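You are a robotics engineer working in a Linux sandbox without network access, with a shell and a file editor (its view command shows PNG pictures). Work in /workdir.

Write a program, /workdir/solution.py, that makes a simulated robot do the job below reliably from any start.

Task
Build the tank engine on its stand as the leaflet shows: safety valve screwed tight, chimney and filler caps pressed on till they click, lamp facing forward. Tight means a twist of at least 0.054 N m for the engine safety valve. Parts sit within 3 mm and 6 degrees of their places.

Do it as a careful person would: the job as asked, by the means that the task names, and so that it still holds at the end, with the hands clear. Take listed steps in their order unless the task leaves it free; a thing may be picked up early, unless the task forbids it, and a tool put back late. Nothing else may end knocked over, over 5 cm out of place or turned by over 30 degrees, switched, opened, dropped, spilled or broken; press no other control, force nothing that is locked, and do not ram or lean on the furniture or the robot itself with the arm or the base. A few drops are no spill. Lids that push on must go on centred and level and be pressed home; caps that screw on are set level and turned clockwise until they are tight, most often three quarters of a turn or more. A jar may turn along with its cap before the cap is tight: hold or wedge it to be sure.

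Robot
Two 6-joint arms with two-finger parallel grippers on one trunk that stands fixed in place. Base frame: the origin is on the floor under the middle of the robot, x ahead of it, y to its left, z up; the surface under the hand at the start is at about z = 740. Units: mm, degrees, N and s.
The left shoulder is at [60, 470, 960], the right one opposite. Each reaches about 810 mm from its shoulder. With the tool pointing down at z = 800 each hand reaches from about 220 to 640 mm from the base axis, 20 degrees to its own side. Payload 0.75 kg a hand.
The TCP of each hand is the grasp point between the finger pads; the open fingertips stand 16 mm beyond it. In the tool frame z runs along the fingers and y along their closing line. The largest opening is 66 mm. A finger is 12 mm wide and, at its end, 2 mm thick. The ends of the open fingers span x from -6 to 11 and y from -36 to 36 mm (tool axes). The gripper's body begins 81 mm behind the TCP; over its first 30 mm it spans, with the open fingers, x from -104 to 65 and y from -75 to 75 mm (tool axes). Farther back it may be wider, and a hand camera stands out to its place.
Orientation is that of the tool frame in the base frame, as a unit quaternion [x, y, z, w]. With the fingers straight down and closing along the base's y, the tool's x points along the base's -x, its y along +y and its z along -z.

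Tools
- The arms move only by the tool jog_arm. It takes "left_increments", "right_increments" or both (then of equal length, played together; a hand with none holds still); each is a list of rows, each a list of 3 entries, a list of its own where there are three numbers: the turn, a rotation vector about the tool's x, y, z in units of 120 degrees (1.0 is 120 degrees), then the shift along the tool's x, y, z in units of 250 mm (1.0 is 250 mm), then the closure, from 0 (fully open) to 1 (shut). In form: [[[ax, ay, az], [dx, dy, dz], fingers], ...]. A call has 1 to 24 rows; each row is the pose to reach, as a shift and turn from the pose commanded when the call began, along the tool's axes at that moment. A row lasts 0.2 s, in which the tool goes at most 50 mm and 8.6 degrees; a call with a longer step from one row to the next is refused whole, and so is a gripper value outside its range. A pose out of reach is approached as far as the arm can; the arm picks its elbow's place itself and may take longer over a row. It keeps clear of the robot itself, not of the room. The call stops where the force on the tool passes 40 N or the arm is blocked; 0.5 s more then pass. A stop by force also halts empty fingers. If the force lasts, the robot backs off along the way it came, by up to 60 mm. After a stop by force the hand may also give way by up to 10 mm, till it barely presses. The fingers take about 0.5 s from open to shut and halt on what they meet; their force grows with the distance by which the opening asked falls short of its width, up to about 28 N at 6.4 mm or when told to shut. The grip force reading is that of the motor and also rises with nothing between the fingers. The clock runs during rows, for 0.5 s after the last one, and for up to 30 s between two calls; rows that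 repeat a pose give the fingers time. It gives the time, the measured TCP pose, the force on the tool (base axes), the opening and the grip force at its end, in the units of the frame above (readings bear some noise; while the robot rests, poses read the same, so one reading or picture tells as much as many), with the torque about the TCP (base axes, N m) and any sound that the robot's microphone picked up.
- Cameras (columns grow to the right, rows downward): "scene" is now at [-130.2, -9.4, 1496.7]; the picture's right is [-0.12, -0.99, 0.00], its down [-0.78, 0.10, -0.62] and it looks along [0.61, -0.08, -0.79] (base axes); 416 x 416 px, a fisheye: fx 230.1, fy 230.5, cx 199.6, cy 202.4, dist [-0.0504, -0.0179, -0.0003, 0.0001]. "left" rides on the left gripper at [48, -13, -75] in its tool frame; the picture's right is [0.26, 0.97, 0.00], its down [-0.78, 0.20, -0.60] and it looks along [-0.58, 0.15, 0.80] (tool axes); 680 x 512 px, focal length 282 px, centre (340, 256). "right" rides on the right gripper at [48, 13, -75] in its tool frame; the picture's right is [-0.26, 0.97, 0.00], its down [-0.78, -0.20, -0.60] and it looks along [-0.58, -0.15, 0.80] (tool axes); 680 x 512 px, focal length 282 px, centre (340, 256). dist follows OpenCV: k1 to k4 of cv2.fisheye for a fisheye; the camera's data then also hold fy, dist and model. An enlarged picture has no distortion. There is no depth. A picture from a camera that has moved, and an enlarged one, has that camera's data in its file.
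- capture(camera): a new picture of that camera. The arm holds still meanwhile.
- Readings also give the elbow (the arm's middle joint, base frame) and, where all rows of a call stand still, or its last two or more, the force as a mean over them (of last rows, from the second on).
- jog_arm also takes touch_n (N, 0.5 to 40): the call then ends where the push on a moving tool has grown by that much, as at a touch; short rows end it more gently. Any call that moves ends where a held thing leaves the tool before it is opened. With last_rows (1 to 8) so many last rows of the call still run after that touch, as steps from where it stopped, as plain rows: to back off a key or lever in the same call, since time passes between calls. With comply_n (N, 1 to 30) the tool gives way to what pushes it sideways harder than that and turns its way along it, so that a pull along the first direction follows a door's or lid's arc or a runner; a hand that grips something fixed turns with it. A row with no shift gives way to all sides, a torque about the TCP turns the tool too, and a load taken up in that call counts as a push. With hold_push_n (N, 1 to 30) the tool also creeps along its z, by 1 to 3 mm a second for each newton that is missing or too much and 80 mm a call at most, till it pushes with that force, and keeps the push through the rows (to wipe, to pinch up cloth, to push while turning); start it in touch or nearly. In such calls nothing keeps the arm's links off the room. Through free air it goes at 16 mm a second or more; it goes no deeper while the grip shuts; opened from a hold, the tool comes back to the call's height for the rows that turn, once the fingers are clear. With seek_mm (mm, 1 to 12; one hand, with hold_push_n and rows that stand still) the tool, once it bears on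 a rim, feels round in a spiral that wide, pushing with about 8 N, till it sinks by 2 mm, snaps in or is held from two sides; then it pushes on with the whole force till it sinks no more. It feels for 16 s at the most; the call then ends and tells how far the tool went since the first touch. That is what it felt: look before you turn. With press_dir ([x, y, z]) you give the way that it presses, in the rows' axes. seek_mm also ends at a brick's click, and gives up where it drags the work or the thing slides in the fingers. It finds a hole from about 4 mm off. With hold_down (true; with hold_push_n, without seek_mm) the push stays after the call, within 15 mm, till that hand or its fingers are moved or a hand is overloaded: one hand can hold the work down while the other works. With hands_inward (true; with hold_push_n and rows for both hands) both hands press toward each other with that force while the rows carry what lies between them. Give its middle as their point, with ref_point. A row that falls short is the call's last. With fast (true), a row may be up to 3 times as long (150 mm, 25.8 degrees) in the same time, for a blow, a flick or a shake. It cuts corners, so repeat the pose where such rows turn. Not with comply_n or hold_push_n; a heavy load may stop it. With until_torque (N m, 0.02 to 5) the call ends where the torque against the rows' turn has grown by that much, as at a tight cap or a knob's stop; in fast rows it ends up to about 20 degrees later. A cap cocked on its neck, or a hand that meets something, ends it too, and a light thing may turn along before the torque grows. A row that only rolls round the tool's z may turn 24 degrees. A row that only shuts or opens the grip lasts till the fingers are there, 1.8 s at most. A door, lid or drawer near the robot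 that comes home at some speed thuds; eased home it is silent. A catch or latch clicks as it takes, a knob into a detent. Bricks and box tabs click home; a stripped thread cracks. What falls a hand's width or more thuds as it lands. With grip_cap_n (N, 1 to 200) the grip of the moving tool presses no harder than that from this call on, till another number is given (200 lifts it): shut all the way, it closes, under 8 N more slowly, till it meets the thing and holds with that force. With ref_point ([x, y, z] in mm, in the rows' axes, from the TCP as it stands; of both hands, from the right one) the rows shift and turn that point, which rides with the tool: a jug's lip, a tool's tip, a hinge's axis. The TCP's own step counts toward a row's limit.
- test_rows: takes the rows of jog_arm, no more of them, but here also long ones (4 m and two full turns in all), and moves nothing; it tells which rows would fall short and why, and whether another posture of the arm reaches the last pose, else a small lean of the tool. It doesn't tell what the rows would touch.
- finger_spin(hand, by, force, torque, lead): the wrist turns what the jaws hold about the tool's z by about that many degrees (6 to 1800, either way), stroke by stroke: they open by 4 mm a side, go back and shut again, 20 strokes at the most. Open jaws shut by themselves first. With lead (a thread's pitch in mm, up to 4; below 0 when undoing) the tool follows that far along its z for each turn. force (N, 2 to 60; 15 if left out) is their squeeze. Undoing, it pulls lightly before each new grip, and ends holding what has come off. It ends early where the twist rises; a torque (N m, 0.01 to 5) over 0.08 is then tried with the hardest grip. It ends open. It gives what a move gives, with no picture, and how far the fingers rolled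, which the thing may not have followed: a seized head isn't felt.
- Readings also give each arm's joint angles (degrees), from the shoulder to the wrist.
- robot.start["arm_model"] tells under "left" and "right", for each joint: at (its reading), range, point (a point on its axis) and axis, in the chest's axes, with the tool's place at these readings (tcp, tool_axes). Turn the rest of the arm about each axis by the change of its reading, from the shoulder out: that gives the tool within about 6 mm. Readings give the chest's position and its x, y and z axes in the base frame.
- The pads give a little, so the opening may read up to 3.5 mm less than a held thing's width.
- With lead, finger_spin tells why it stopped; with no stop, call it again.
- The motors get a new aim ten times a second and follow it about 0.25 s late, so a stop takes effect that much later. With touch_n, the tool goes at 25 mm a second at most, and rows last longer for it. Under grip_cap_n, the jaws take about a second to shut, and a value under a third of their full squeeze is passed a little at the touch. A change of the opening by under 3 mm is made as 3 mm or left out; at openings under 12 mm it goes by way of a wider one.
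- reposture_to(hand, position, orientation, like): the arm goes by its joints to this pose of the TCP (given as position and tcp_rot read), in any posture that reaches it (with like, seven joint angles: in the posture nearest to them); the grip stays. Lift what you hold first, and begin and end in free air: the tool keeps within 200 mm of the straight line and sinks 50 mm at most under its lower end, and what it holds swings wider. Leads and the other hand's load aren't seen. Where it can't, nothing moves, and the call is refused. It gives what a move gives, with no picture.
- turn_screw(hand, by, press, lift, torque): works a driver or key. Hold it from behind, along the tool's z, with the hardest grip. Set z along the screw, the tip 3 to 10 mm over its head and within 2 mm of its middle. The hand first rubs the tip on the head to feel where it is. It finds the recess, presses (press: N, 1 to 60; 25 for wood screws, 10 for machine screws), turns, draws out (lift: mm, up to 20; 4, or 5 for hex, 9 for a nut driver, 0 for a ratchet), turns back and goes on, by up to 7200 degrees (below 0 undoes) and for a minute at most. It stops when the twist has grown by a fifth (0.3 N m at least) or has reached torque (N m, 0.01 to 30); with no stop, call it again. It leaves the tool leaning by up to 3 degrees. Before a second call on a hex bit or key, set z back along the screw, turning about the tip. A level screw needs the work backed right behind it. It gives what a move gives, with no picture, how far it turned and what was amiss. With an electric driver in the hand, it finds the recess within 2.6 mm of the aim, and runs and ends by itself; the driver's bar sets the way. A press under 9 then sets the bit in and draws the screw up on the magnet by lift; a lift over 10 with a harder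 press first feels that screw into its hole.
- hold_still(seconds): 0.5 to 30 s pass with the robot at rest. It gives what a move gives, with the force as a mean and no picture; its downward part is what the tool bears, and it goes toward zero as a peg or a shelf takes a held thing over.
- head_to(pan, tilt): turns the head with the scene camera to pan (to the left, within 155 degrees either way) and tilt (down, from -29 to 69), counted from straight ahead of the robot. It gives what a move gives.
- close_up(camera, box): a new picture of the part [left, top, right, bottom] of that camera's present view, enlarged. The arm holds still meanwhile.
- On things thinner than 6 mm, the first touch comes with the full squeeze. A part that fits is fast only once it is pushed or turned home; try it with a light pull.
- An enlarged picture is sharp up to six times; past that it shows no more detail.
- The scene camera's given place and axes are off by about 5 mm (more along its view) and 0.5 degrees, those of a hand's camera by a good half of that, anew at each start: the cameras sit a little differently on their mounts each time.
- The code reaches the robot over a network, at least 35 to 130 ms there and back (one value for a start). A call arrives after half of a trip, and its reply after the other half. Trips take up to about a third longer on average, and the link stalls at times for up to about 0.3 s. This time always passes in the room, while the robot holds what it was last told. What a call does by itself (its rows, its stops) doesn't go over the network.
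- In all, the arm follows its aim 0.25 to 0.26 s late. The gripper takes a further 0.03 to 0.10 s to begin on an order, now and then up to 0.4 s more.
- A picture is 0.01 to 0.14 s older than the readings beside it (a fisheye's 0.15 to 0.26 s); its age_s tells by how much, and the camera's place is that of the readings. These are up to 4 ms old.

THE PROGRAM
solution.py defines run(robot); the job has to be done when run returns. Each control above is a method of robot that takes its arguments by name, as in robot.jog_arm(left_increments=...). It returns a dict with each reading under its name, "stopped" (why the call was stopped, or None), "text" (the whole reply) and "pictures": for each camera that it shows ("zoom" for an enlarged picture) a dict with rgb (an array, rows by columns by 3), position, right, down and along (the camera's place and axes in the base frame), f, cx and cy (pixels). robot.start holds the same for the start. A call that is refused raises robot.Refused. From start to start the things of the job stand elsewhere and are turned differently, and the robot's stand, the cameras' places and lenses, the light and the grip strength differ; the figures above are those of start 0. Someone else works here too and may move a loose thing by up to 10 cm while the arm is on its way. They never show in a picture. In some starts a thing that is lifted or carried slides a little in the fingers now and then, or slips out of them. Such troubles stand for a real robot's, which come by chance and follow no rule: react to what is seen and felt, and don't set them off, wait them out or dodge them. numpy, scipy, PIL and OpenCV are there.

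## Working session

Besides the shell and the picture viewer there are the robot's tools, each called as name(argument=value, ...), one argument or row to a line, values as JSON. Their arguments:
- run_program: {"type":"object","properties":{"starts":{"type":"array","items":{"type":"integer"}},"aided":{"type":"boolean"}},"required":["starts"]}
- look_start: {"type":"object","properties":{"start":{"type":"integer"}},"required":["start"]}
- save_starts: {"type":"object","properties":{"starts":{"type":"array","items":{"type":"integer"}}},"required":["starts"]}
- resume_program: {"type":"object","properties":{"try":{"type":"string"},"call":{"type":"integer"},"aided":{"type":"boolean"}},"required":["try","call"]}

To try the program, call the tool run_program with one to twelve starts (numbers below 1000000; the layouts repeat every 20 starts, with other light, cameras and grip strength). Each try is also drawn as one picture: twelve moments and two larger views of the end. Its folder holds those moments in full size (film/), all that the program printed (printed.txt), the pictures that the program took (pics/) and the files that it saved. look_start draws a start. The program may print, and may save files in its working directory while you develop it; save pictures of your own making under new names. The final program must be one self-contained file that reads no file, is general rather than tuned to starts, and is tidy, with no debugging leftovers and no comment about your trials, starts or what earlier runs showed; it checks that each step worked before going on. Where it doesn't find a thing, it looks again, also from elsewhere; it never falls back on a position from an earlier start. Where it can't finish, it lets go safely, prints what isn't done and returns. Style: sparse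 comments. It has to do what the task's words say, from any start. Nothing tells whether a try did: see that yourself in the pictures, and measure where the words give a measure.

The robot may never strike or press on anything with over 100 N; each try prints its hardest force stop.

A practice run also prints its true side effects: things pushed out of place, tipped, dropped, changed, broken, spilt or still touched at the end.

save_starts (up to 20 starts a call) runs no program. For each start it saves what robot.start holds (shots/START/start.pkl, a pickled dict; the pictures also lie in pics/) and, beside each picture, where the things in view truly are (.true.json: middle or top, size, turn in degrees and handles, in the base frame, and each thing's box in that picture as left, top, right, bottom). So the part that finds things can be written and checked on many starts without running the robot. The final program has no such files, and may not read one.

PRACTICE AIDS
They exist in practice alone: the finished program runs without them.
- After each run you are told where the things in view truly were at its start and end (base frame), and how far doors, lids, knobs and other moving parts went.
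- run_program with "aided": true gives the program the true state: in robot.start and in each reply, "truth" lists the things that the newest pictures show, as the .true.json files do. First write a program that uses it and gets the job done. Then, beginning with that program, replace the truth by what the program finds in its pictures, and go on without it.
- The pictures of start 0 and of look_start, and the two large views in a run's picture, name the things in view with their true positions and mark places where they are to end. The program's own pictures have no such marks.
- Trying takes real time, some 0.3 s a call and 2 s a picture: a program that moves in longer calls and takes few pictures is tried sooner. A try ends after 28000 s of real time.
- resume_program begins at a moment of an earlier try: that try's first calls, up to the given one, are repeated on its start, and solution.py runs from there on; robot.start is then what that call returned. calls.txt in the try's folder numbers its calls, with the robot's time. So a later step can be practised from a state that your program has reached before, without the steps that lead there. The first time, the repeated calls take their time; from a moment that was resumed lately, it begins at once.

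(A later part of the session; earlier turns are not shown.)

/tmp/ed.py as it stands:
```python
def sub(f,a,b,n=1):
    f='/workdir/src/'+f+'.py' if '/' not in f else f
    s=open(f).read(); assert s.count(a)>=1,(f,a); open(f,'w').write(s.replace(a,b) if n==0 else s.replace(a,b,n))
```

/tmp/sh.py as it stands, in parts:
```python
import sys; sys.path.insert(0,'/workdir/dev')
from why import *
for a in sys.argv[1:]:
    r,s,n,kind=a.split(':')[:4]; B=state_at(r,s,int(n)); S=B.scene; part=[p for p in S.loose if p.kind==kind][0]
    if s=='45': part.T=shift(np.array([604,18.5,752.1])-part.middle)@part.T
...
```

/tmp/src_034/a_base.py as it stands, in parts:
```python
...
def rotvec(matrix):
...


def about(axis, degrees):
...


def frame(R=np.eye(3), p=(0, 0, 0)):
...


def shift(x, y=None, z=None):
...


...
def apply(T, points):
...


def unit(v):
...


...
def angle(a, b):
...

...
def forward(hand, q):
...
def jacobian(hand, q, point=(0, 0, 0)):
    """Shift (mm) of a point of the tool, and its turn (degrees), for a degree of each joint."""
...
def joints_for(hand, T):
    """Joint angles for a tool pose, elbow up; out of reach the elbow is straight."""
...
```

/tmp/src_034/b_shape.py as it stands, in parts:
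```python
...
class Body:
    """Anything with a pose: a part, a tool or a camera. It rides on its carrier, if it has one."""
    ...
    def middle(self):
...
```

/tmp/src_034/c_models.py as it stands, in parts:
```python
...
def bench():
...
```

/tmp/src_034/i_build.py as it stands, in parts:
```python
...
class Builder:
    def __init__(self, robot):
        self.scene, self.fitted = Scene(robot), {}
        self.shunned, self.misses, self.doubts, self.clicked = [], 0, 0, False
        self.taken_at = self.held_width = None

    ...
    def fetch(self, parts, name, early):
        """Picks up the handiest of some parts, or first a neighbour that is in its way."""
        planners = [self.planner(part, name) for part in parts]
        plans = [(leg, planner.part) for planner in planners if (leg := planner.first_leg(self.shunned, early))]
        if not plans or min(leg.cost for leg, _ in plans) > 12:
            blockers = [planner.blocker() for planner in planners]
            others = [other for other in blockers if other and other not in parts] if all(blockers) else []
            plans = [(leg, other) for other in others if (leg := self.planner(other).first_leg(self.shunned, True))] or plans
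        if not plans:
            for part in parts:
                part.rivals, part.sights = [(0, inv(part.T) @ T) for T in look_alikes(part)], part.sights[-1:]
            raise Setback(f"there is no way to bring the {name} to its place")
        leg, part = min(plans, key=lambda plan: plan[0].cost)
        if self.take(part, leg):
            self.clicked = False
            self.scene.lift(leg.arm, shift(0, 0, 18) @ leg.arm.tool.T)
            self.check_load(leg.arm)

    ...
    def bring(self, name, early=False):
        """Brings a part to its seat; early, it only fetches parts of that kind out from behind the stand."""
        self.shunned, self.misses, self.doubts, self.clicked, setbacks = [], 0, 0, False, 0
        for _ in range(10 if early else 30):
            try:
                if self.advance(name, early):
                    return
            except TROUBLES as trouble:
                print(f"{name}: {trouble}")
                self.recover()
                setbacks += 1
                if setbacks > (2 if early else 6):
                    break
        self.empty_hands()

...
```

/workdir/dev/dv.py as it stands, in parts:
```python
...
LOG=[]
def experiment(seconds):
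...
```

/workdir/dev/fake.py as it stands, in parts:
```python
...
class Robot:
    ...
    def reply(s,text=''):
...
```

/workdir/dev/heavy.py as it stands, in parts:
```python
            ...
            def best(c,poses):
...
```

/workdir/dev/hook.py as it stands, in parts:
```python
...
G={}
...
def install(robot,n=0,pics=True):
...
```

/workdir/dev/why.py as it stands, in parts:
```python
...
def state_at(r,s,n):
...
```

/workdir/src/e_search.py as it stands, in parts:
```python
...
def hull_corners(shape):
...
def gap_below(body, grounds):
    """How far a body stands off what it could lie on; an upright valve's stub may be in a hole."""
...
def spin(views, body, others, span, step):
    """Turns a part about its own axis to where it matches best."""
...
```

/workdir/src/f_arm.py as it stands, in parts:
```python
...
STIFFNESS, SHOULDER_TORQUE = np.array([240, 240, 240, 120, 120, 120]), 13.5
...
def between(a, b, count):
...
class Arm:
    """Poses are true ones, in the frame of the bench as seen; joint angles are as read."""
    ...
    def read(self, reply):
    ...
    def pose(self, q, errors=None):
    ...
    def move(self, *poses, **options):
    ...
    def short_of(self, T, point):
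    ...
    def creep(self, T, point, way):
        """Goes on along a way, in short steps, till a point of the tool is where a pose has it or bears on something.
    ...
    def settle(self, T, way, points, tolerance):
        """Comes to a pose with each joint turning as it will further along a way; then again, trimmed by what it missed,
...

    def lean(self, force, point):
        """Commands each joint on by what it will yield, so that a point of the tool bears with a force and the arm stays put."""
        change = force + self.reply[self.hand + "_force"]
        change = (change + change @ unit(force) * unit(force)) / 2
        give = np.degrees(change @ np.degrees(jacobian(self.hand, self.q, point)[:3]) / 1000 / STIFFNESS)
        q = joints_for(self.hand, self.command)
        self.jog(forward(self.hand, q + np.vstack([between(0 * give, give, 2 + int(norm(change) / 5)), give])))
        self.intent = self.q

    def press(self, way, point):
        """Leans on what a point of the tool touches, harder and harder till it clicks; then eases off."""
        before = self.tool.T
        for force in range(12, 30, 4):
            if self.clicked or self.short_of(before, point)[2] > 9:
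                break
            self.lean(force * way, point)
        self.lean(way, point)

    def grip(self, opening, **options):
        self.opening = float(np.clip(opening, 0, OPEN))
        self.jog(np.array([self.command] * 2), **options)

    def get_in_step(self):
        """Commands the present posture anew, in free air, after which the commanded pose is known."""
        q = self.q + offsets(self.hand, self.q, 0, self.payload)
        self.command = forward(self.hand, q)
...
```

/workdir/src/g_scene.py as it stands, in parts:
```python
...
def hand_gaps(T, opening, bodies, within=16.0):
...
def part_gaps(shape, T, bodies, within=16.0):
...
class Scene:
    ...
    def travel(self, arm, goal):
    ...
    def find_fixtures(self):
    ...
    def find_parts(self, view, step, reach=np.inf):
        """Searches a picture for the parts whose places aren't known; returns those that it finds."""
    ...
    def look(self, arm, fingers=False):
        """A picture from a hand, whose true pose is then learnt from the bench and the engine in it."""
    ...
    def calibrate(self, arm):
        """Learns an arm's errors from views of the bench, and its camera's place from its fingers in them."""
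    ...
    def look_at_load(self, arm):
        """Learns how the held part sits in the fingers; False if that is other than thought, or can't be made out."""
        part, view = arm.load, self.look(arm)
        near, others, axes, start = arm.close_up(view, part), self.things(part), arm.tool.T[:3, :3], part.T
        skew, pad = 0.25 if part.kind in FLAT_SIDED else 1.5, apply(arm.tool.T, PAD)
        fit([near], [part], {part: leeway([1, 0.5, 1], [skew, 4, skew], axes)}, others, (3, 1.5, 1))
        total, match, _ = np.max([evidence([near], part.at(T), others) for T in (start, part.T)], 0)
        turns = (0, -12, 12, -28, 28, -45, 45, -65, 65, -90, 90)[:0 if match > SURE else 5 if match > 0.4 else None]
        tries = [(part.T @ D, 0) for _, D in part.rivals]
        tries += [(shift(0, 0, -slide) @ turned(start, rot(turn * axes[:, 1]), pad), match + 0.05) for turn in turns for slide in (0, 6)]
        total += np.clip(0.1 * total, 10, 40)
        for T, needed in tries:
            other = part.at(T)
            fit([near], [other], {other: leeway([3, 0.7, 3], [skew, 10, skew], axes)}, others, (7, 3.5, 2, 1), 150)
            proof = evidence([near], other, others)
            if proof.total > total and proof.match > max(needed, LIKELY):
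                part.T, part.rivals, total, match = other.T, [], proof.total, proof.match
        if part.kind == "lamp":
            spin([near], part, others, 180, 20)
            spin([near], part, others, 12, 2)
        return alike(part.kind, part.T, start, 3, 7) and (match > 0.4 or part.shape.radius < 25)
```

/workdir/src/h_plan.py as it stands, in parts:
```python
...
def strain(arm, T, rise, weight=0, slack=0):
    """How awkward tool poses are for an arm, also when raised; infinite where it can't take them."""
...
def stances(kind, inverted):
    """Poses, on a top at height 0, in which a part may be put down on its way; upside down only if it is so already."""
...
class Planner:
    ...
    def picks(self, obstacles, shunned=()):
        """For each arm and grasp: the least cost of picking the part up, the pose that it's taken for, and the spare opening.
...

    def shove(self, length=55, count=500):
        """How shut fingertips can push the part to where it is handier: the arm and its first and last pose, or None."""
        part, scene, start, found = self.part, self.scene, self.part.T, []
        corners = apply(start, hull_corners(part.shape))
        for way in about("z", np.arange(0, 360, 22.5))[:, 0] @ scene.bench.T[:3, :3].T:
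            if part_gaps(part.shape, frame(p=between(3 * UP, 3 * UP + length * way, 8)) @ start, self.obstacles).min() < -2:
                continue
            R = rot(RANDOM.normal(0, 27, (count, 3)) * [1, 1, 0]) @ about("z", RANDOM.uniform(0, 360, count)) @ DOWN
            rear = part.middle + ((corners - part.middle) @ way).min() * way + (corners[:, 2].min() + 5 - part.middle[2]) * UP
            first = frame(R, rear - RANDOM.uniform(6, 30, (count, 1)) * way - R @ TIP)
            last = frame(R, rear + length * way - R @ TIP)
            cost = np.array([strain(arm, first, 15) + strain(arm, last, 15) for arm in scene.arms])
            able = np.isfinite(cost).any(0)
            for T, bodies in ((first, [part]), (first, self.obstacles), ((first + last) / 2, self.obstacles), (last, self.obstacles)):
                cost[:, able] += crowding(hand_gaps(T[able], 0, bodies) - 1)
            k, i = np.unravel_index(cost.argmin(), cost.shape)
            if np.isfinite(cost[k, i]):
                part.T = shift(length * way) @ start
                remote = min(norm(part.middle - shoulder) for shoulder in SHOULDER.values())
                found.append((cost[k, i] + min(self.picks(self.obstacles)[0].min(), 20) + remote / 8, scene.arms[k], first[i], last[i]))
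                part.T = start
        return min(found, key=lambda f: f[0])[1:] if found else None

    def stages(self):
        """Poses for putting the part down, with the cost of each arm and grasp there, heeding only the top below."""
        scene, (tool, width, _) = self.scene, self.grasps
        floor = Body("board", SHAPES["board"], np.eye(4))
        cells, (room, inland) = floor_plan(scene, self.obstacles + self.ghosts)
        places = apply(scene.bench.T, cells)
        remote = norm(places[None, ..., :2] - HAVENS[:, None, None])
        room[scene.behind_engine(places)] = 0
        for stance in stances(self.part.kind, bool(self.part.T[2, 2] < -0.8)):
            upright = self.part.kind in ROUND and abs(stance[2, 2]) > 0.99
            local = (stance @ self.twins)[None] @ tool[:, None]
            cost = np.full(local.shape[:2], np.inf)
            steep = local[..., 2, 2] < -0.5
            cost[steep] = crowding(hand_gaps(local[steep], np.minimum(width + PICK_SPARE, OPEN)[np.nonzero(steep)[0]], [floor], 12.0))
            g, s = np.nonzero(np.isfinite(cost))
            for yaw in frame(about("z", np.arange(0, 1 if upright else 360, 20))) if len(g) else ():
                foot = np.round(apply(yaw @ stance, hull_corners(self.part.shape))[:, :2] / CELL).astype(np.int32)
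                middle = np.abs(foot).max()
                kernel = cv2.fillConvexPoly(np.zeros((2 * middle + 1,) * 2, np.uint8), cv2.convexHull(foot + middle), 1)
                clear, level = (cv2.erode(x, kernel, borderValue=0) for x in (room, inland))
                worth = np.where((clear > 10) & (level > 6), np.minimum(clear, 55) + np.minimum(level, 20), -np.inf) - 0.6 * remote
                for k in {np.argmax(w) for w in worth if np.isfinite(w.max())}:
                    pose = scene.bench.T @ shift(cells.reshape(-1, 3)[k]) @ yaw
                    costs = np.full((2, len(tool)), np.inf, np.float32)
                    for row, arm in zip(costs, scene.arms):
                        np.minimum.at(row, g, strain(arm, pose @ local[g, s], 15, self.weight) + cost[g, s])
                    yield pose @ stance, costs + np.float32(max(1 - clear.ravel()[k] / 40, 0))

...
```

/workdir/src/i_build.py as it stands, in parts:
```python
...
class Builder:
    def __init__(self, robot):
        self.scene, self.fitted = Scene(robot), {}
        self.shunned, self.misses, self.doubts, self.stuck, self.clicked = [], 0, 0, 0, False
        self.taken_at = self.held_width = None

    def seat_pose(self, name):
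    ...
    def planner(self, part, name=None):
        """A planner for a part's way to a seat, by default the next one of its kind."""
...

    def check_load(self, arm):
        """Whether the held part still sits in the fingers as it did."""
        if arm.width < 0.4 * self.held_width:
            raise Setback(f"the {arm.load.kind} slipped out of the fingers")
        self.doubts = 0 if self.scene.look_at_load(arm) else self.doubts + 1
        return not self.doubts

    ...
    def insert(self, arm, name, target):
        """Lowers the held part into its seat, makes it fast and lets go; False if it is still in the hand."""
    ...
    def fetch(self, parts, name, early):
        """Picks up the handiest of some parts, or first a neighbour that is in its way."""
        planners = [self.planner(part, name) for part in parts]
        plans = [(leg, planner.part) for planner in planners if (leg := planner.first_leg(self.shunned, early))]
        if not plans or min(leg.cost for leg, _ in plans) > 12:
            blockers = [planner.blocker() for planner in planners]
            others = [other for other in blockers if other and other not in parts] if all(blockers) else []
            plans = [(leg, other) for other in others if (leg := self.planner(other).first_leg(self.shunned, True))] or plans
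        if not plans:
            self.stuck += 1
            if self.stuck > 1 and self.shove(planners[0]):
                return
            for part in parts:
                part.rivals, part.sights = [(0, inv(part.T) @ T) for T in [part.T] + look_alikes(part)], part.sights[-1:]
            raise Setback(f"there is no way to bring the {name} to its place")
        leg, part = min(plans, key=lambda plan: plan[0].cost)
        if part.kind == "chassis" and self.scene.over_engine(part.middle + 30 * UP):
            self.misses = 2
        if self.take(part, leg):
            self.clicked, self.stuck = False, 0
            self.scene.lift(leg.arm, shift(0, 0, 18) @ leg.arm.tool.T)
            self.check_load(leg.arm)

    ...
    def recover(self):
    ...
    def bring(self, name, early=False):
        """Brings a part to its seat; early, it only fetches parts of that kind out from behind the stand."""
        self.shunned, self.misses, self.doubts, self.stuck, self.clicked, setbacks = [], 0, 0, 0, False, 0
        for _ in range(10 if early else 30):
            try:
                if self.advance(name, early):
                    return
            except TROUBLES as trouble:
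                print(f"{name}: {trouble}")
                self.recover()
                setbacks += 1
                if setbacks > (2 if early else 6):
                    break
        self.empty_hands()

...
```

```bash
cd /workdir; python3 - <<'E'
import sys; sys.path.insert(0,'/tmp')
from ed import sub
sub('h_plan','''    def shove(self, length=55, count=500):''','''    def shove(self, length=55, count=20000):''')
sub('h_plan','''        corners = apply(start, hull_corners(part.shape))
        for way''','''        corners = apply(start, hull_corners(part.shape)) - part.middle
        foot = part.middle + (corners[:, 2].min() + 5) * UP
        R = rot(RANDOM.normal(0, 30, (count, 3)) * [1, 1, 0]) @ about("z", RANDOM.uniform(0, 360, count)) @ DOWN
        R = R[np.isfinite([strain(arm, frame(R, foot - R @ TIP), 15) for arm in scene.arms]).any(0)]
        R = R[hand_gaps(frame(R, foot - R @ TIP), 0, self.obstacles, 4.0) > 0][:400]
        for way''')
sub('h_plan''','''            R = rot(RANDOM.normal(0, 27, (count, 3)) * [1, 1, 0]) @ about("z", RANDOM.uniform(0, 360, count)) @ DOWN
            rear = part.middle + ((corners - part.middle) @ way).min() * way + (corners[:, 2].min() + 5 - part.middle[2]) * UP
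            first = frame(R, rear - RANDOM.uniform(6, 30, (count, 1)) * way - R @ TIP)
''','''            rear = foot + (corners @ way).min() * way
            first = frame(R, rear - RANDOM.uniform(6, 30, (len(R), 1)) * way - R @ TIP)
''')
sub('h_plan','''        for way in about("z", np.arange(0, 360, 22.5))[:, 0] @ scene.bench.T[:3, :3].T:''','''        for way in about("z", np.arange(0, 360, 22.5))[:, 0] @ scene.bench.T[:3, :3].T if len(R) else ():''')
E
python3 /tmp/sh.py 34:45:843:chimney 34:44:953:chimney; cat /tmp/p1.txt
```

```text
34:45:843:chimney [604.  18. 752.] leg None
 no shove
34:44:953:chimney [622. -62. 751.] leg None
 no shove
```

```bash
cd /workdir; cat > /tmp/sh2.py <<'E'
import sys; sys.path.insert(0,'/workdir/dev')
from why import *
for a in sys.argv[1:]:
    r,s,n,kind=a.split(':')[:4]; B=state_at(r,s,int(n)); S=B.scene; part=[p for p in S.loose if p.kind==kind][0]
    if s=='45': part.T=shift(np.array([604,18.5,752.1])-part.middle)@part.T
    P=B.planner(part); start=part.T; count=20000; length=55; scene=S
    corners = apply(start, hull_corners(part.shape)) - part.middle
    foot = part.middle + (corners[:, 2].min() + 5) * UP
    R = rot(RANDOM.normal(0, 30, (count, 3)) * [1, 1, 0]) @ about("z", RANDOM.uniform(0, 360, count)) @ DOWN
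    R = R[np.isfinite([strain(arm, frame(R, foot - R @ TIP), 15) for arm in scene.arms]).any(0)]; print(a,'reach',len(R),angle(R[:,:,2],-UP).min())
    T=frame(R, foot - R @ TIP)
    for b in P.obstacles:
        g=hand_gaps(T,0,[b],4.0)
        if (g<0).any(): print('  ',b.kind,(g<0).sum(),end='')
    g=hand_gaps(T,0,P.obstacles,4.0); print('\n free',(g>0).sum(),g.max()); R=R[g>0][:400]
    for way in about("z", np.arange(0, 360, 22.5))[:, 0] @ scene.bench.T[:3, :3].T if len(R) else ():
        pg=part_gaps(part.shape, frame(p=between(3 * UP, 3 * UP + length * way, 8)) @ start, P.obstacles).min()
        rear = foot + (corners @ way).min() * way
        first = frame(R, rear - RANDOM.uniform(6, 30, (len(R), 1)) * way - R @ TIP); last = frame(R, rear + length * way - R @ TIP)
        c=np.isfinite(np.array([strain(arm, first, 15) + strain(arm, last, 15) for arm in scene.arms])).any(0)
        print(way.round(1),'%.1f'%pg,c.sum(),[(hand_gaps(T[c],0,b)>-.2).sum() for T, b in ((first, [part]), (first, P.obstacles), ((first + last) / 2, P.obstacles), (last, P.obstacles))])
E
python3 /tmp/sh2.py 34:45:843:chimney 34:44:953:chimney; cat /tmp/p1.txt; ps aux | grep plan.py | head -3
```

```text
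34:45:843:chimney reach 1556 33.124376094970984
   table 669   board 1542   fixtures 1374   wheelset 901   wheelset 1085   chassis 1555   toolbox 68   tank 1330   tank 479   lamp 99   smokebox 477   boiler 1301   valve 342   sand dome 500   steam dome 482   bunker 785   gas tank 886   cab 1347   roof 525   cap 516   cap 115
 free 0 -3.004446029663086
34:44:953:chimney reach 1739 28.16061340851003
   table 713   board 754   fixtures 1039   wheelset 1187   wheelset 424   chassis 1713   toolbox 200   tank 1738   tank 520   lamp 139   smokebox 965   boiler 1278   valve 297   sand dome 513   steam dome 634   bunker 204   gas tank 151   cab 774   roof 657   cap 638   cap 237
 free 0 -3.013000011444092
{'chassis': 132, 'cab': 1418, 'boiler': 4897, 'tank': 2136, 'roof': 998, 'smokebox': 3864, 'bunker': 576, 'gas tank': 216, 'wheelset': 14, 'chimney': 486, 'steam dome': 72, 'toolbox': 432, 'sand dome': 72, 'valve': 444, 'lamp': 6326, 'cap': 888} 4.669864149
1 [530. -80.] 103s [leftfille:R8/0/0,R9/20/20] [safetyval:boiler>(-0.2 -0.2)L17/23/23,L22/34/5] [lamp:R6/10/10]
agent    11568  0.0  0.0   4320  2660 ?        S    14:20   0:00 grep plan.py
```

```bash
cd /workdir; cat > /tmp/front.py <<'E'
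import sys; sys.path.insert(0,'/workdir/dev')
from why import *
rng=np.random.default_rng(int(sys.argv[2]))
for s in sys.argv[1].split(','):
    B=state_at('34',s,60); S=B.scene; S.loose[:]=[]
    gh={n:Body(SEATS[n].kind,SHAPES[SEATS[n].kind],B.seat_pose(n)) for n in SEATS}
    names=list(SEATS); n=0
    for it in range(90):
        name=rng.choice(names[3:]); kind=SEATS[name].kind
        st=stances(kind,False); st=st[rng.integers(len(st))]
        p=np.array([rng.uniform(-260,260),rng.uniform(-110,210),0])
        part=Body(kind,SHAPES[kind],S.bench.T@shift(p)@frame(about('z',rng.uniform(0,360)))@st)
        if gap_below(part,[S.bench])>0.5: part.T=shift(0,0,-9)@part.T
        S.built[:]=[gh[k] for k in names[:names.index(name)]]
        if gap_below(part,[S.bench]+S.built)<-0.5: continue
        S.loose[:]=[part]; P=B.planner(part,name); n+=1
        c=P.picks(P.obstacles)[0].min()
        if c>15: pl=P.shove(); print(s,kind,p.round(),part.T[:3,2].round(1),'cost %.0f'%c,'shove',pl and (pl[2]-pl[1])[:3,3].round(),flush=True)
    print(s,S.bench.T[:3,3].round(),n,flush=True)
E
timeout 550 python3 /tmp/front.py 45,54 1; cat /tmp/p1.txt
```

```text
45 [484.  76. 750.] 57
54 chimney [ 59. -98.   0.] [-0. -0.  1.] cost inf shove None
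54 cap [ -41. -102.    0.] [-0.9 -0.4 -0. ] cost inf shove None
54 tank [237. -83.   0.] [ 0.4 -0.9  0. ] cost 16 shove [28. 68.  0.]
54 [ 532. -179.  749.] 62
{'chassis': 132, 'cab': 1418, 'boiler': 4897, 'tank': 2136, 'roof': 998, 'smokebox': 3864, 'bunker': 576, 'gas tank': 216, 'wheelset': 14, 'chimney': 486, 'steam dome': 72, 'toolbox': 432, 'sand dome': 72, 'valve': 444, 'lamp': 6326, 'cap': 888} 4.669864149
1 [530. -80.] 103s [leftfille:R8/0/0,R9/20/20] [safetyval:boiler>(-0.2 -0.2)L17/23/23,L22/34/5] [lamp:R6/10/10]
3 [530. -30.] 98s [chimney:cab>R5/10/10,R11/43/39] [leftfille:L11/40/40] [gastank:R6/20/20] [safetyval:L13/11/5] [lamp:L8/40/40] chassis:(+0.2 -4.4)R17/30/25,(-1.2 +1.3)R10/45/45
```

```bash
cd /workdir; python3 - <<'E'
import sys,re; sys.path.insert(0,'/tmp')
from ed import sub
s=open('src/h_plan.py').read(); a=s.index('    def shove('); b=s.index('    def stages('); open('src/h_plan.py','w').write(s[:a]+s[b:])
s=open('src/i_build.py').read(); a=s.index('    def shove('); b=s.index('    def check_load('); open('src/i_build.py','w').write(s[:a]+s[b:])
sub('i_build','''            self.stuck += 1
            if self.stuck > 1 and self.shove(planners[0]):
                return
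''','')
sub('i_build','self.clicked, self.stuck = False, 0','self.clicked = False')
sub('i_build','''self.doubts, self.stuck, self.clicked = [], 0, 0, 0, False''','''self.doubts, self.clicked = [], 0, 0, False''')
sub('i_build','''self.doubts, self.stuck, self.clicked, setbacks = [], 0, 0, 0, False, 0''','''self.doubts, self.clicked, setbacks = [], 0, 0, False, 0''')
E
(nohup python3 dev/plan.py 0 2 4 6 8 10 12 14 16 18 > /tmp/p0.txt 2>&1 &) ; grep -E "lamp" runs/034_start56/trace.txt | grep -v follow | cut -c1-200; grep -E "SEATED lamp" runs/034_start*/trace.txt | cut -c10-160
```

```text
16 9s found ['chassis', 'cab', 'boiler', 'tank', 'tank', 'roof', 'smokebox', 'bunker', 'gas tank', 'wheelset', 'wheelset', 'chimney', 'steam dome', 'toolbox', 'sand dome', 'valve', 'lamp', 'cap', 'cap
68 82s   exam lamp True m 0.86 sh 1.00 [-0.3, 0.6, 0.6, -0.4, -0.5, 2.3] up 1.00 riv [] truth-me [3.3, -4.0, -1.5] t0 y-171.0
296 406s  plan lamp right cost 9.81 stage [380.  70. 749.] tilts 45 45 w 16.00 3.2s
300 419s   exam lamp True m 0.81 sh 1.00 [0.6, 0.6, 0.8, 0.1, -0.0, 44.7] up 1.00 riv [] truth-me [2.6, -4.6, -2.2] t0 y-171.0
300 419s  plan lamp right cost 8.24 stage [368.   2. 749.] tilts 45 45 w 14.00 3.9s
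303 425s   exam lamp True m 0.81 sh 1.00 [0.4, 0.0, 0.6, -0.0, -0.0, -0.3] up 1.00 riv [] truth-me [2.2, -4.6, -2.8] t0 y-171.0
310 432s   load lamp True m 0.74 sh 1.00 [-0.6, -0.0, -0.3, 4.3, -0.1, -4.3] w 13.00 truth-me [1.7, -3.9, -1.6] t0 y-171.0
310 432s  plan lamp right cost 6.42 stage [368.   2. 749.] tilts 45 45 w 13.00 3.9s
313 441s   load lamp True m 0.84 sh 1.00 [-0.1, -0.0, 0.0, 1.6, -0.1, -1.4] w 13.00 truth-me [5.4, -3.1, -1.2] t0 y-95.0
317 447s  plan lamp left cost 1.15 final tilts 25 25 w 14.00 0.7s
321 456s   exam lamp True m 0.86 sh 1.00 [0.3, 0.2, 0.6, 1.1, 0.0, -8.9] up 1.00 riv [] truth-me [5.6, -3.0, -2.2] t0 y-99.0
321 456s  plan lamp left cost 0.93 final tilts 19 20 w 14.00 0.7s
324 458s   exam lamp True m 0.88 sh 1.00 [0.1, -0.1, 0.2, -0.2, -0.0, -0.1] up 1.00 riv [] truth-me [5.4, -3.0, -2.4] t0 y-99.0
333 468s   load lamp True m 0.82 sh 0.99 [-0.1, -0.1, 0.7, -0.2, 0.3, -1.2] w 12.60 truth-me [5.1, -3.0, -1.1] t0 y-99.0
333 468s  plan lamp left cost 0.46 final tilts 20 20 w 12.60 0.2s
336 472s   load lamp True m 0.74 sh 0.96 [0.1, -0.1, 0.2, -2.0, 0.1, 5.7] w 12.60 truth-me [5.1, -3.7, -0.9] t0 y-92.0
355 495s NOT SEATED lamp m 0.82 [1.1, -0.1, 1.0] [0.2, 0.1, 4.3] hd 95 views 2 truth-me [5.5, -3.9, -1.0] t0 y-85.0 cpu 58 wall 837
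355 495s  plan lamp left cost 0.97 final tilts 20 20 w 14.00 0.4s
358 498s   exam lamp True m 0.88 sh 1.00 [0.3, -0.6, 1.0, 0.2, 0.1, 0.1] up 1.00 riv [] truth-me [5.2, -3.4, -2.1] t0 y-85.0
367 508s   load lamp True m 0.74 sh 0.96 [0.4, -0.3, 0.8, -1.8, 0.0, 5.4] w 12.60 truth-me [5.5, -4.6, 1.5] t1 y-85.0
367 508s  plan lamp left cost 0.53 final tilts 20 20 w 12.60 0.2s
370 510s   load lamp True m 0.73 sh 0.96 [-0.3, 0.1, -0.0, -0.0, -0.1, 0.0] w 12.60 truth-me [6.0, -3.7, -0.9] t0 y-84.0
382 524s NOT SEATED lamp m 0.80 [-0.1, 0.4, -0.1] [-0.0, -0.2, 6.0] hd 96 views 2 truth-me [6.0, -3.2, -0.2] t0 y-83.0 cpu 61 wall 893
382 524s  plan lamp left cost 1.15 final tilts 20 20 w 14.00 0.4s
385 528s   exam lamp True m 0.80 sh 1.00 [0.3, 0.6, 1.9, 0.4, 0.1, 0.3] up 1.00 riv [] truth-me [5.7, -3.8, -2.0] t0 y-83.0
394 538s   load lamp True m 0.74 sh 0.98 [-0.7, -0.1, 0.4, 0.2, -0.2, 0.4] w 12.60 truth-me [5.9, -4.6, -1.3] t1 y-84.0
394 538s  plan lamp left cost 0.48 final tilts 20 20 w 12.60 0.2s
397 540s   load lamp True m 0.75 sh 0.96 [0.0, -0.1, 0.1, -1.8, -0.0, 5.1] w 12.60 truth-me [5.8, -3.4, -1.6] t0 y-90.0
411 557s NOT SEATED lamp m 0.80 [1.5, -0.0, 0.4] [0.2, 0.1, 5.0] hd 95 views 2 truth-me [6.2, -4.2, -0.7] t0 y-85.0 cpu 64 wall 948
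411 557s  plan lamp left cost 1.03 final tilts 20 20 w 14.00 0.4s
414 562s   exam lamp True m 0.87 sh 1.00 [0.2, -0.6, 2.1, 0.2, -0.0, 0.2] up 1.00 riv [] truth-me [6.0, -3.6, -2.7] t0 y-85.0
421 570s   load lamp False m 0.72 sh 0.97 [0.7, -0.2, -0.0, -2.8, 0.5, 7.7] w 13.00 truth-me [5.3, -4.3, -0.5] t0 y-86.0
421 570s  plan lamp left cost 1.03 final tilts 20 19 w 13.00 0.2s
424 572s   load lamp True m 0.72 sh 0.97 [-0.0, 0.0, 0.0, 0.1, 0.0, -0.3] w 13.00 truth-me [6.2, -3.6, -1.0] t0 y-83.0
438 590s NOT SEATED lamp m 0.84 [-0.3, 0.0, -0.1] [0.4, -0.1, 5.9] hd 96 views 2 truth-me [5.5, -3.6, -0.3] t0 y-83.0 cpu 67 wall 1004
438 590s  plan lamp left cost 1.15 final tilts 20 20 w 14.00 0.4s
441 593s   exam lamp True m 0.89 sh 1.00 [0.1, 0.3, 1.7, 0.5, 0.1, 0.6] up 1.00 riv [] truth-me [5.4, -4.0, -2.0] t0 y-83.0
448 600s   load lamp True m 0.73 sh 0.98 [0.1, -0.1, 0.6, 0.2, 0.5, 1.0] w 12.60 truth-me [5.6, -4.1, -1.6] t1 y-84.0
448 600s  plan lamp left cost 0.53 final tilts 20 19 w 12.60 0.2s
451 602s   load lamp True m 0.74 sh 0.99 [-0.0, 0.0, -0.1, 0.6, -0.0, -1.5] w 12.60 truth-me [5.5, -4.1, -1.6] t0 y-89.0
463 615s SEATED lamp m 0.83 [0.4, 0.2, 0.8] [-0.0, -0.2, -1.0] hd 89 views 2 truth-me [5.8, -4.2, -0.6] t0 y-91.0 cpu 70 wall 1054
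463 615s FITTED lamp
start41/trace.txt:380 609s SEATED lamp m 0.82 [1.6, -0.3, 1.3] [0.2, 0.2, 0.7] hd 91 views 1 truth-me [-1.9, -6.6, -0.3] t0 y-89.0 cpu 103 wall 1041
start43/trace.txt:346 528s SEATED lamp m 0.71 [1.4, 0.4, 1.4] [-0.0, 0.2, 2.1] hd 92 views 1 truth-me [-2.5, -0.1, -1.3] t0 y-88.0 cpu 58 wall 891
start44/trace.txt:298 418s SEATED lamp m 0.81 [0.8, -0.2, 1.1] [-0.1, 0.3, -0.5] hd 90 views 1 truth-me [-1.9, -1.7, -0.4] t0 y-90.0 cpu 69 wall 769
start45/trace.txt:316 472s SEATED lamp m 0.80 [1.1, 0.1, 0.5] [-0.4, 0.0, 1.1] hd 91 views 2 truth-me [-4.3, -7.5, -1.3] t0 y-89.0 cpu 79 wall 836
start47/trace.txt:381 611s SEATED lamp m 0.81 [1.1, -0.3, 1.2] [0.0, 0.2, 0.8] hd 91 views 1 truth-me [-0.4, 3.8, -1.3] t0 y-90.0 cpu 66 wall 1070
start50/trace.txt:373 586s SEATED lamp m 0.81 [1.2, 0.2, 1.1] [-0.1, 0.3, -1.3] hd 89 views 1 truth-me [-3.8, -7.2, -0.5] t0 y-92.0 cpu 93 wall 1048
start52/trace.txt:326 484s SEATED lamp m 0.82 [0.8, -0.2, 1.2] [0.1, 0.4, 0.7] hd 91 views 1 truth-me [-4.4, -4.5, -1.1] t0 y-89.0 cpu 57 wall 915
start53/trace.txt:468 756s SEATED lamp m 0.84 [1.4, 0.2, 1.5] [0.1, 0.4, 0.2] hd 91 views 1 truth-me [6.3, 0.9, -1.7] t0 y-89.0 cpu 130 wall 1324
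start54/trace.txt:401 666s SEATED lamp m 0.82 [1.1, 0.6, 1.3] [-0.1, 0.5, -0.6] hd 90 views 1 truth-me [-1.7, -3.0, -1.7] t0 y-90.0 cpu 132 wall 1193
start56/trace.txt:355 495s NOT SEATED lamp m 0.82 [1.1, -0.1, 1.0] [0.2, 0.1, 4.3] hd 95 views 2 truth-me [5.5, -3.9, -1.0] t0 y-85.0 cpu 58 wall 837
start56/trace.txt:382 524s NOT SEATED lamp m 0.80 [-0.1, 0.4, -0.1] [-0.0, -0.2, 6.0] hd 96 views 2 truth-me [6.0, -3.2, -0.2] t0 y-83.0 cpu 61 wall 89
start56/trace.txt:411 557s NOT SEATED lamp m 0.80 [1.5, -0.0, 0.4] [0.2, 0.1, 5.0] hd 95 views 2 truth-me [6.2, -4.2, -0.7] t0 y-85.0 cpu 64 wall 948
start56/trace.txt:438 590s NOT SEATED lamp m 0.84 [-0.3, 0.0, -0.1] [0.4, -0.1, 5.9] hd 96 views 2 truth-me [5.5, -3.6, -0.3] t0 y-83.0 cpu 67 wall 100
start56/trace.txt:463 615s SEATED lamp m 0.83 [0.4, 0.2, 0.8] [-0.0, -0.2, -1.0] hd 89 views 2 truth-me [5.8, -4.2, -0.6] t0 y-91.0 cpu 70 wall 1054
start57/trace.txt:374 581s SEATED lamp m 0.83 [1.5, 0.1, 1.0] [0.1, 0.2, 0.5] hd 90 views 1 truth-me [4.8, -1.9, -2.3] t0 y-90.0 cpu 112 wall 1070
```

```bash
cd /workdir; for f in runs/03[34]_start*/trace.txt; do grep -E "(exam|load) lamp" $f | awk -v f=$f '{k=$3; y=$NF; t=$(NF-1); d=$0; sub(/^[^[]*\[/,"",d); sub(/\].*/,"",d); n=split(d,a,","); if(k=="exam"){printf "\n%s E %s %s",substr(f,6,11),t,y} else printf " | L%s dz%s %s %s",($5=="True"?"":"!"),a[6],t,y}'; done | grep "| L" | cut -c1-170
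```

```text
034_start41 E t0 y178.0 | L dz -1.5 t1 y178.0 | L dz 0.1 t0 y-151.0
034_start41 E t0 y-151.0 | L dz -1.6 t0 y-151.0 | L dz 1.5 t0 y-91.0
034_start43 E t0 y-84.0 | L dz -1.0 t0 y-84.0 | L dz 0.4 t1 y-172.0
034_start43 E t0 y-171.0 | L dz 1.2 t0 y-173.0 | L dz 0.5 t0 y-89.0
034_start44 E t90 y-9.0 | L dz 1.6 t90 y-9.0 | L! dz -0.6 t7 y-90.0 | L dz 0.9 t0 y-92.0
034_start45 E t0 y140.0 | L dz -0.9 t0 y140.0 | L dz -0.5 t0 y-111.0
034_start45 E t0 y-111.0 | L dz 0.6 t1 y-111.0 | L dz 0.4 t0 y-90.0
034_start47 E t0 y7.0 | L dz 0.6 t1 y7.0 | L dz -2.8 t0 y-49.0
034_start47 E t0 y-52.0 | L dz 1.6 t0 y-52.0 | L dz -2.2 t0 y-88.0
034_start50 E t0 y114.0 | L dz 2.8 t0 y114.0 | L dz -1.3 t1 y73.0
034_start50 E t0 y71.0 | L dz -1.6 t0 y72.0 | L dz 0.3 t0 y-92.0
034_start52 E t0 y-127.0 | L dz -0.0 t0 y-127.0 | L dz 1.2 t1 y-90.0
034_start53 E t0 y-13.0 | L dz -0.3 t1 y-13.0 | L dz 1.0 t0 y-150.0
034_start53 E t0 y-149.0 | L dz 0.7 t0 y-150.0 | L dz -1.0 t1 y-88.0
034_start54 E t90 y-89.0 | L! dz 3.7 t87 y-75.0 | L dz -0.3 t91 y-179.0
034_start54 E t90 y-179.0 | L dz -1.1 t90 y-179.0 | L dz 0.4 t1 y-91.0
034_start56 E t0 y-171.0 | L dz -4.3 t0 y-171.0 | L dz -1.4 t0 y-95.0
034_start56 E t0 y-99.0 | L dz -1.2 t0 y-99.0 | L dz 5.7 t0 y-92.0
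034_start56 E t0 y-85.0 | L dz 5.4 t1 y-85.0 | L dz 0.0 t0 y-84.0
034_start56 E t0 y-83.0 | L dz 0.4 t1 y-84.0 | L dz 5.1 t0 y-90.0
034_start56 E t0 y-85.0 | L! dz 7.7 t0 y-86.0 | L dz -0.3 t0 y-83.0
034_start56 E t0 y-83.0 | L dz 1.0 t1 y-84.0 | L dz -1.5 t0 y-89.0
034_start57 E t0 y-130.0 | L dz 1.8 t0 y-130.0 | L dz -1.3 t0 y-88.0
```

```bash
cd /workdir; cat dev/dv.py | head -70; ls dev; sed -n '/^def chain/,/^def joints_for/p' src/a_base.py; grep -n "^Q_LOW\|^WRIST\|^SHOULDER" src/a_base.py; cat /tmp/p0.txt /tmp/p1.txt | cut -c1-400
```

```text
import sys,pickle,time,json,glob,os
os.environ['OMP_NUM_THREADS']=os.environ['OPENBLAS_NUM_THREADS']='1'
sys.path.insert(0,'/workdir/src')
from d_vision import *
np.set_printoptions(linewidth=200,suppress=True,precision=2)
NAMES={'wheelset':'wheelset','engine chassis':'chassis','side tank':'tank','smokebox':'smokebox','engine boiler':'boiler','gas tank':'gas tank','engine cab':'cab','coal bunker':'bunker','cab roof':'roof','steam dome':'steam dome','sand dome':'sand dome','head lamp':'lamp','footplate toolbox':'toolbox','engine safety valve':'valve','engine chimney':'chimney','filler cap':'cap'}
def campose(pic): return frame(Rotation.from_matrix(np.array([pic[k] for k in('right','down','along')]).T).as_matrix(),pic['position'])
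def mkview(pic,cam,screens=()): return View(pic['rgb'],pic['f'],(pic['cx'],pic['cy']),cam,screens)
def hand_bodies(h,width=66,T=np.eye(4)):
    tool=Body('palm',SHAPES['palm'],T); cam=Camera(camera_mount(h),tool)
    F=[Body('finger',SHAPES['finger'],shift(0,width/2,0),tool),Body('finger',SHAPES['other finger'],shift(0,-width/2,0),tool)]
    return tool,cam,F
def draw(view,bodies,others=(),scale=1,crop=None,match=True,count=900,gamma=.75,size=None):
    im=view.levels[0]; o=np.zeros(2)
    if crop is not None:
        uv=view.project(apply(crop.T,crop.shape.corners)); c=(uv.min(0)+uv.max(0))/2; r=(uv.max(0)-uv.min(0)).max()*.6+4
        o=c-r; scale=size/(2*r)
        im=cv2.warpAffine(im,np.array([[scale,0,-(o[0]-.5)*scale-.5],[0,scale,-(o[1]-.5)*scale-.5]]),(size,size),flags=cv2.INTER_CUBIC)
    elif scale!=1: im=cv2.resize(im,None,fx=scale,fy=scale,interpolation=cv2.INTER_CUBIC)
    im=(255*(im/255.)**gamma).astype(np.uint8).copy()
    for l in outlines([view],bodies,others,1,count):
        b=l.edges.match(np.zeros(len(l.points)),.8)[1]
        for (u,v),w in zip((view.project(l.points)-o)*scale-.5,b):
            if abs(u)<5000 and abs(v)<5000: cv2.circle(im,(int(u*8),int(v*8)),8,(0,255,255) if w>.5 else (255,0,255),-1,cv2.LINE_AA,3)
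    return im
def save(im,f='/workdir/v/a.png'): cv2.imwrite(f,im[:,:,::-1])
def grid(ims,cols,labels=None):
    h=max(i.shape[0] for i in ims); w=max(i.shape[1] for i in ims); ims=[np.pad(i,((0,h-i.shape[0]),(0,w-i.shape[1]),(0,0))) for i in ims]
    for i,t in zip(ims,labels or []): cv2.putText(i,str(t),(3,14),0,.5,(255,255,0),1,cv2.LINE_AA)
    while len(ims)%cols: ims.append(ims[0]*0)
    return np.vstack([np.hstack(ims[i:i+cols]) for i in range(0,len(ims),cols)])
def truths(L):
    T={}
    for l in L:
        t=l.get('truth') or []
        for x in (t['things'] if isinstance(t,dict) else t):
            if x['name'] in NAMES: T.setdefault((NAMES[x['name']],*np.round(np.array(x['centre'][:2])/8).tolist()),x)
    return list(T.values())
def truth_body(x,az=0):
    k=NAMES[x['name']]; s=SHAPES[k]; R=about('z',x['yaw']+180)
    if k!='wheelset' and x['tilt']>1: R=rot(x['tilt']*np.array([np.cos(np.radians(az)),np.sin(np.radians(az)),0]))@R
    return Body(k,s,frame(R,np.array(x['centre'])-R@s.middle))
def support(views,seen,others=(),count=200):
    L=outlines(views,seen,others,1.2,count)
    return sum(l.borne_out(1.5) for l in L)/max(1e-9,sum(l.spacing.sum() for l in L))
def watchdog(seconds):
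    import faulthandler; faulthandler.dump_traceback_later(seconds,exit=True,file=open('watchdog.txt','w'))
LOG=[]
def experiment(seconds):
    def wrap(f):
        def run(robot):
            import traceback; watchdog(seconds)
            try: f(robot)
            except Exception: print(traceback.format_exc()[-900:])
            finally: pickle.dump(LOG,open('log.pkl','wb'))
        return run
    return wrap
__pycache__
b8.py
body.py
bundle.py
colour.py
colours.pkl
deadband.py
det.py
dv.py
exp.py
fake.py
farcap.py
fing.py
fric.py
full.py
gmm.py
heavy.py
hook.py
init8.py
init8b.py
kin0.py
lampyaw.py
lk.py
mstat.py
pack.py
pics.py
plan.py
plan2.py
plot.py
reg
reg.py
replay.py
setnum.py
sfm.py
sheet.py
show.py
state8.pkl
stops.py
t.py
torq.py
view0.py
why.py
def chain(hand, q):
    """Tool pose, joint axes and points on them."""
    q = np.asarray(q, float)
    R = np.broadcast_to(np.eye(3), q.shape[:-1] + (3, 3))
    p = np.broadcast_to(SHOULDER[hand], q.shape[:-1] + (3,))
    links = {1: (ELBOW_OFFSET, 0, LINK), 2: (0, 0, LINK), 5: (0, 0, WRIST)}
    axes, points = [], []
    for j, axis in enumerate("zyyzyz"):
        axes.append(R[..., "xyz".index(axis)])
        points.append(p)
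        R = R @ about(axis, q[..., j])
        p = p + R @ np.array(links.get(j, (0, 0, 0)), float)
    return frame(R, p), np.stack(axes, -2), np.stack(points, -2)


def forward(hand, q):
    return chain(hand, q)[0]


def jacobian(hand, q, point=(0, 0, 0)):
    """Shift (mm) of a point of the tool, and its turn (degrees), for a degree of each joint."""
    T, axes, points = chain(hand, q)
    return np.vstack([np.radians(np.cross(axes, apply(T, point) - points)).T, axes.T])


def joints_for(hand, T):
87:SHOULDER = {"left": np.array([60, 470, 960.1]), "right": np.array([60, -470, 960.1])}
92:Q_LOW = np.array([-120, -60, 26, -150, 14, -170])
{'chassis': 132, 'cab': 1418, 'boiler': 4897, 'tank': 2136, 'roof': 998, 'smokebox': 3864, 'bunker': 576, 'gas tank': 216, 'wheelset': 14, 'chimney': 486, 'steam dome': 72, 'toolbox': 432, 'sand dome': 72, 'valve': 444, 'lamp': 6326, 'cap': 888} 4.669864149
1 [530. -80.] 103s [leftfille:R8/0/0,R9/20/20] [safetyval:boiler>(-0.2 -0.2)L17/23/23,L22/34/5] [lamp:R6/10/10]
3 [530. -30.] 98s [chimney:cab>R5/10/10,R11/43/39] [leftfille:L11/40/40] [gastank:R6/20/20] [safetyval:L13/11/5] [lamp:L8/40/40] chassis:(+0.2 -4.4)R17/30/25,(-1.2 +1.3)R10/45/45
5 [480.  70.] 76s [chimney:R11/34/9] [leftfille:L8/25/25] [safetyval:L12/0/30] [smokebox:(-0.7 -3.9)L5/10/10] [lamp:R7/10/10] boiler:(+0.1 -0.6)L21/36/55,(-0.3 -1.5)L9/40/50,(-3.7 -0.3)L2/20/20
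```

```bash
cd /workdir; cp src/f_arm.py /tmp/f_old.py; python3 - <<'E'
import sys; sys.path.insert(0,'/tmp')
from ed import sub
s=open('/workdir/src/f_arm.py').read(); a=s.index('    def lean('); b=s.index('    def grip(')
open('/tmp/oldpress.txt','w').write(s[a:b])
s=s[:a]+'''    def press(self, way, point):
        """Leans on what a point of the tool touches, harder and harder till it clicks; then eases off.

        Each joint is commanded on by what it will yield, so the arm stays put. The shoulder's torque tells the force best."""
        before, q, force = self.tool.T, joints_for(self.hand, self.command), 0
        give = np.degrees(way @ np.degrees(jacobian(self.hand, self.q, point)[:3]) / 1000 / STIFFNESS)
        lever = jacobian(self.hand, self.q, [0, 0, -WRIST])[:3, 1]
        for step in (9, 4, 4, 4, 4, 4, 4, 4):
            if self.clicked or self.short_of(before, point)[2] > 9 or self.reply[self.hand + "_force"] @ lever / (way @ lever) < -30:
                break
            self.jog(forward(self.hand, q + np.outer(force + step * np.array([0.4, 0.8, 1, 1]), give)))
            force += step
        self.jog(forward(self.hand, q + np.outer(np.r_[between(force, 0, 6), 0], give)))
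        self.intent = self.q

'''+s[b:]
open('/workdir/src/f_arm.py','w').write(s)
sub('g_scene','''            spin([near], part, others, 12, 2)
        return alike''','''            spin([near], part, others, 12, 2)
            back = rotvec((inv(part.T) @ start)[:3, :3])[2]
            part.T = part.T @ frame(about("z", back * (abs(back) < 10)))
        return alike''')
E
sed -n '/^def spin/,/^def polish/p' src/e_search.py
cat > solution.py <<'E'
import sys; sys.path.insert(0,'/workdir/dev')
from hook import *
import textwrap
@experiment(900)
def run(robot):
    B=G['B']=Builder(install(robot)); LOG.append(G['spy'].texts); S=B.scene
    ns=dict(vars(f_arm)); exec(textwrap.dedent(open('/tmp/oldpress.txt').read()),ns); Arm.lean=ns['lean']; Arm.oldpress=ns['press']
    S.find_parts(S.find_fixtures(),2); B.fitted['stand']=S.bench
    arm=S.arms[1]; S.calibrate(arm); arm.opening=0
    jog=Arm.jog; rec=[]
    def tip():
        e,s=arm.errors.copy(),arm.spread.copy(); arm.spread[18:,18:]+=np.diag([9,9,9,1,1,1.]); S.look(arm); T=arm.tool.T.copy(); arm.errors,arm.spread=e,s; arm.tool.T=arm.pose(arm.q); return T
    for it,(x,y,roll) in enumerate([(596,-243,100),(596,-243,100),(590,-240,160),(590,-240,160),(580,-250,130),(580,-250,130)]):
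        R=about('z',roll)@DOWN; T=frame(R,[x,y,S.bench.T[2,3]]-R@TIP)
        try:
            S.travel(arm,shift(0,0,42)@T); S.look(arm)
            arm.settle(shift(0,0,7)@T,-UP,TIP[None],.7); arm.creep(T,TIP,-UP)
            T0=tip(); R0=arm.tool.T; print('new' if it%2==0 else 'old','q3 %.0f'%arm.q[2],np.array(arm.reply['right_force']).round())
            def j(a,*p,**k):
                jog(a,*p,**k); T1=tip(); print('  ',np.array(a.reply['right_force']).round(),(apply(T1,TIP)-apply(T0,TIP)).round(1),'%.1f'%angle(T1[:3,2],T0[:3,2]),(-a.short_of(R0,TIP)).round())
            Arm.jog=j
            try: (arm.press if it%2==0 else arm.oldpress)(unit(np.array([-.138,0,-1])),TIP)
            finally: Arm.jog=jog
            arm.move(shift(0,0,42)@T,pace=9)
        except Setback as e: print(str(e)[:60]); B.recover()
E
```

```text
def spin(views, body, others, span, step):
    """Turns a part about its own axis to where it matches best."""
    angles = np.arange(-span, span + 1, step)
    poses = body.T @ frame(about("z", angles))
    totals = np.array([evidence(views, body.at(T), others).total for T in poses])
    totals -= np.minimum(np.abs(angles) / 8, 5) + 20 * (poses[:, 2, 0] < -0.6) * (body.carrier is None)
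    near = np.abs(angles - angles[totals.argmax()]) < min(1.5 * step, 8)
    body.T = body.T @ frame(about("z", np.average(angles[near], weights=np.exp((totals[near] - totals.max()) / 2))))


def polish(view, body, others, grounds):
```

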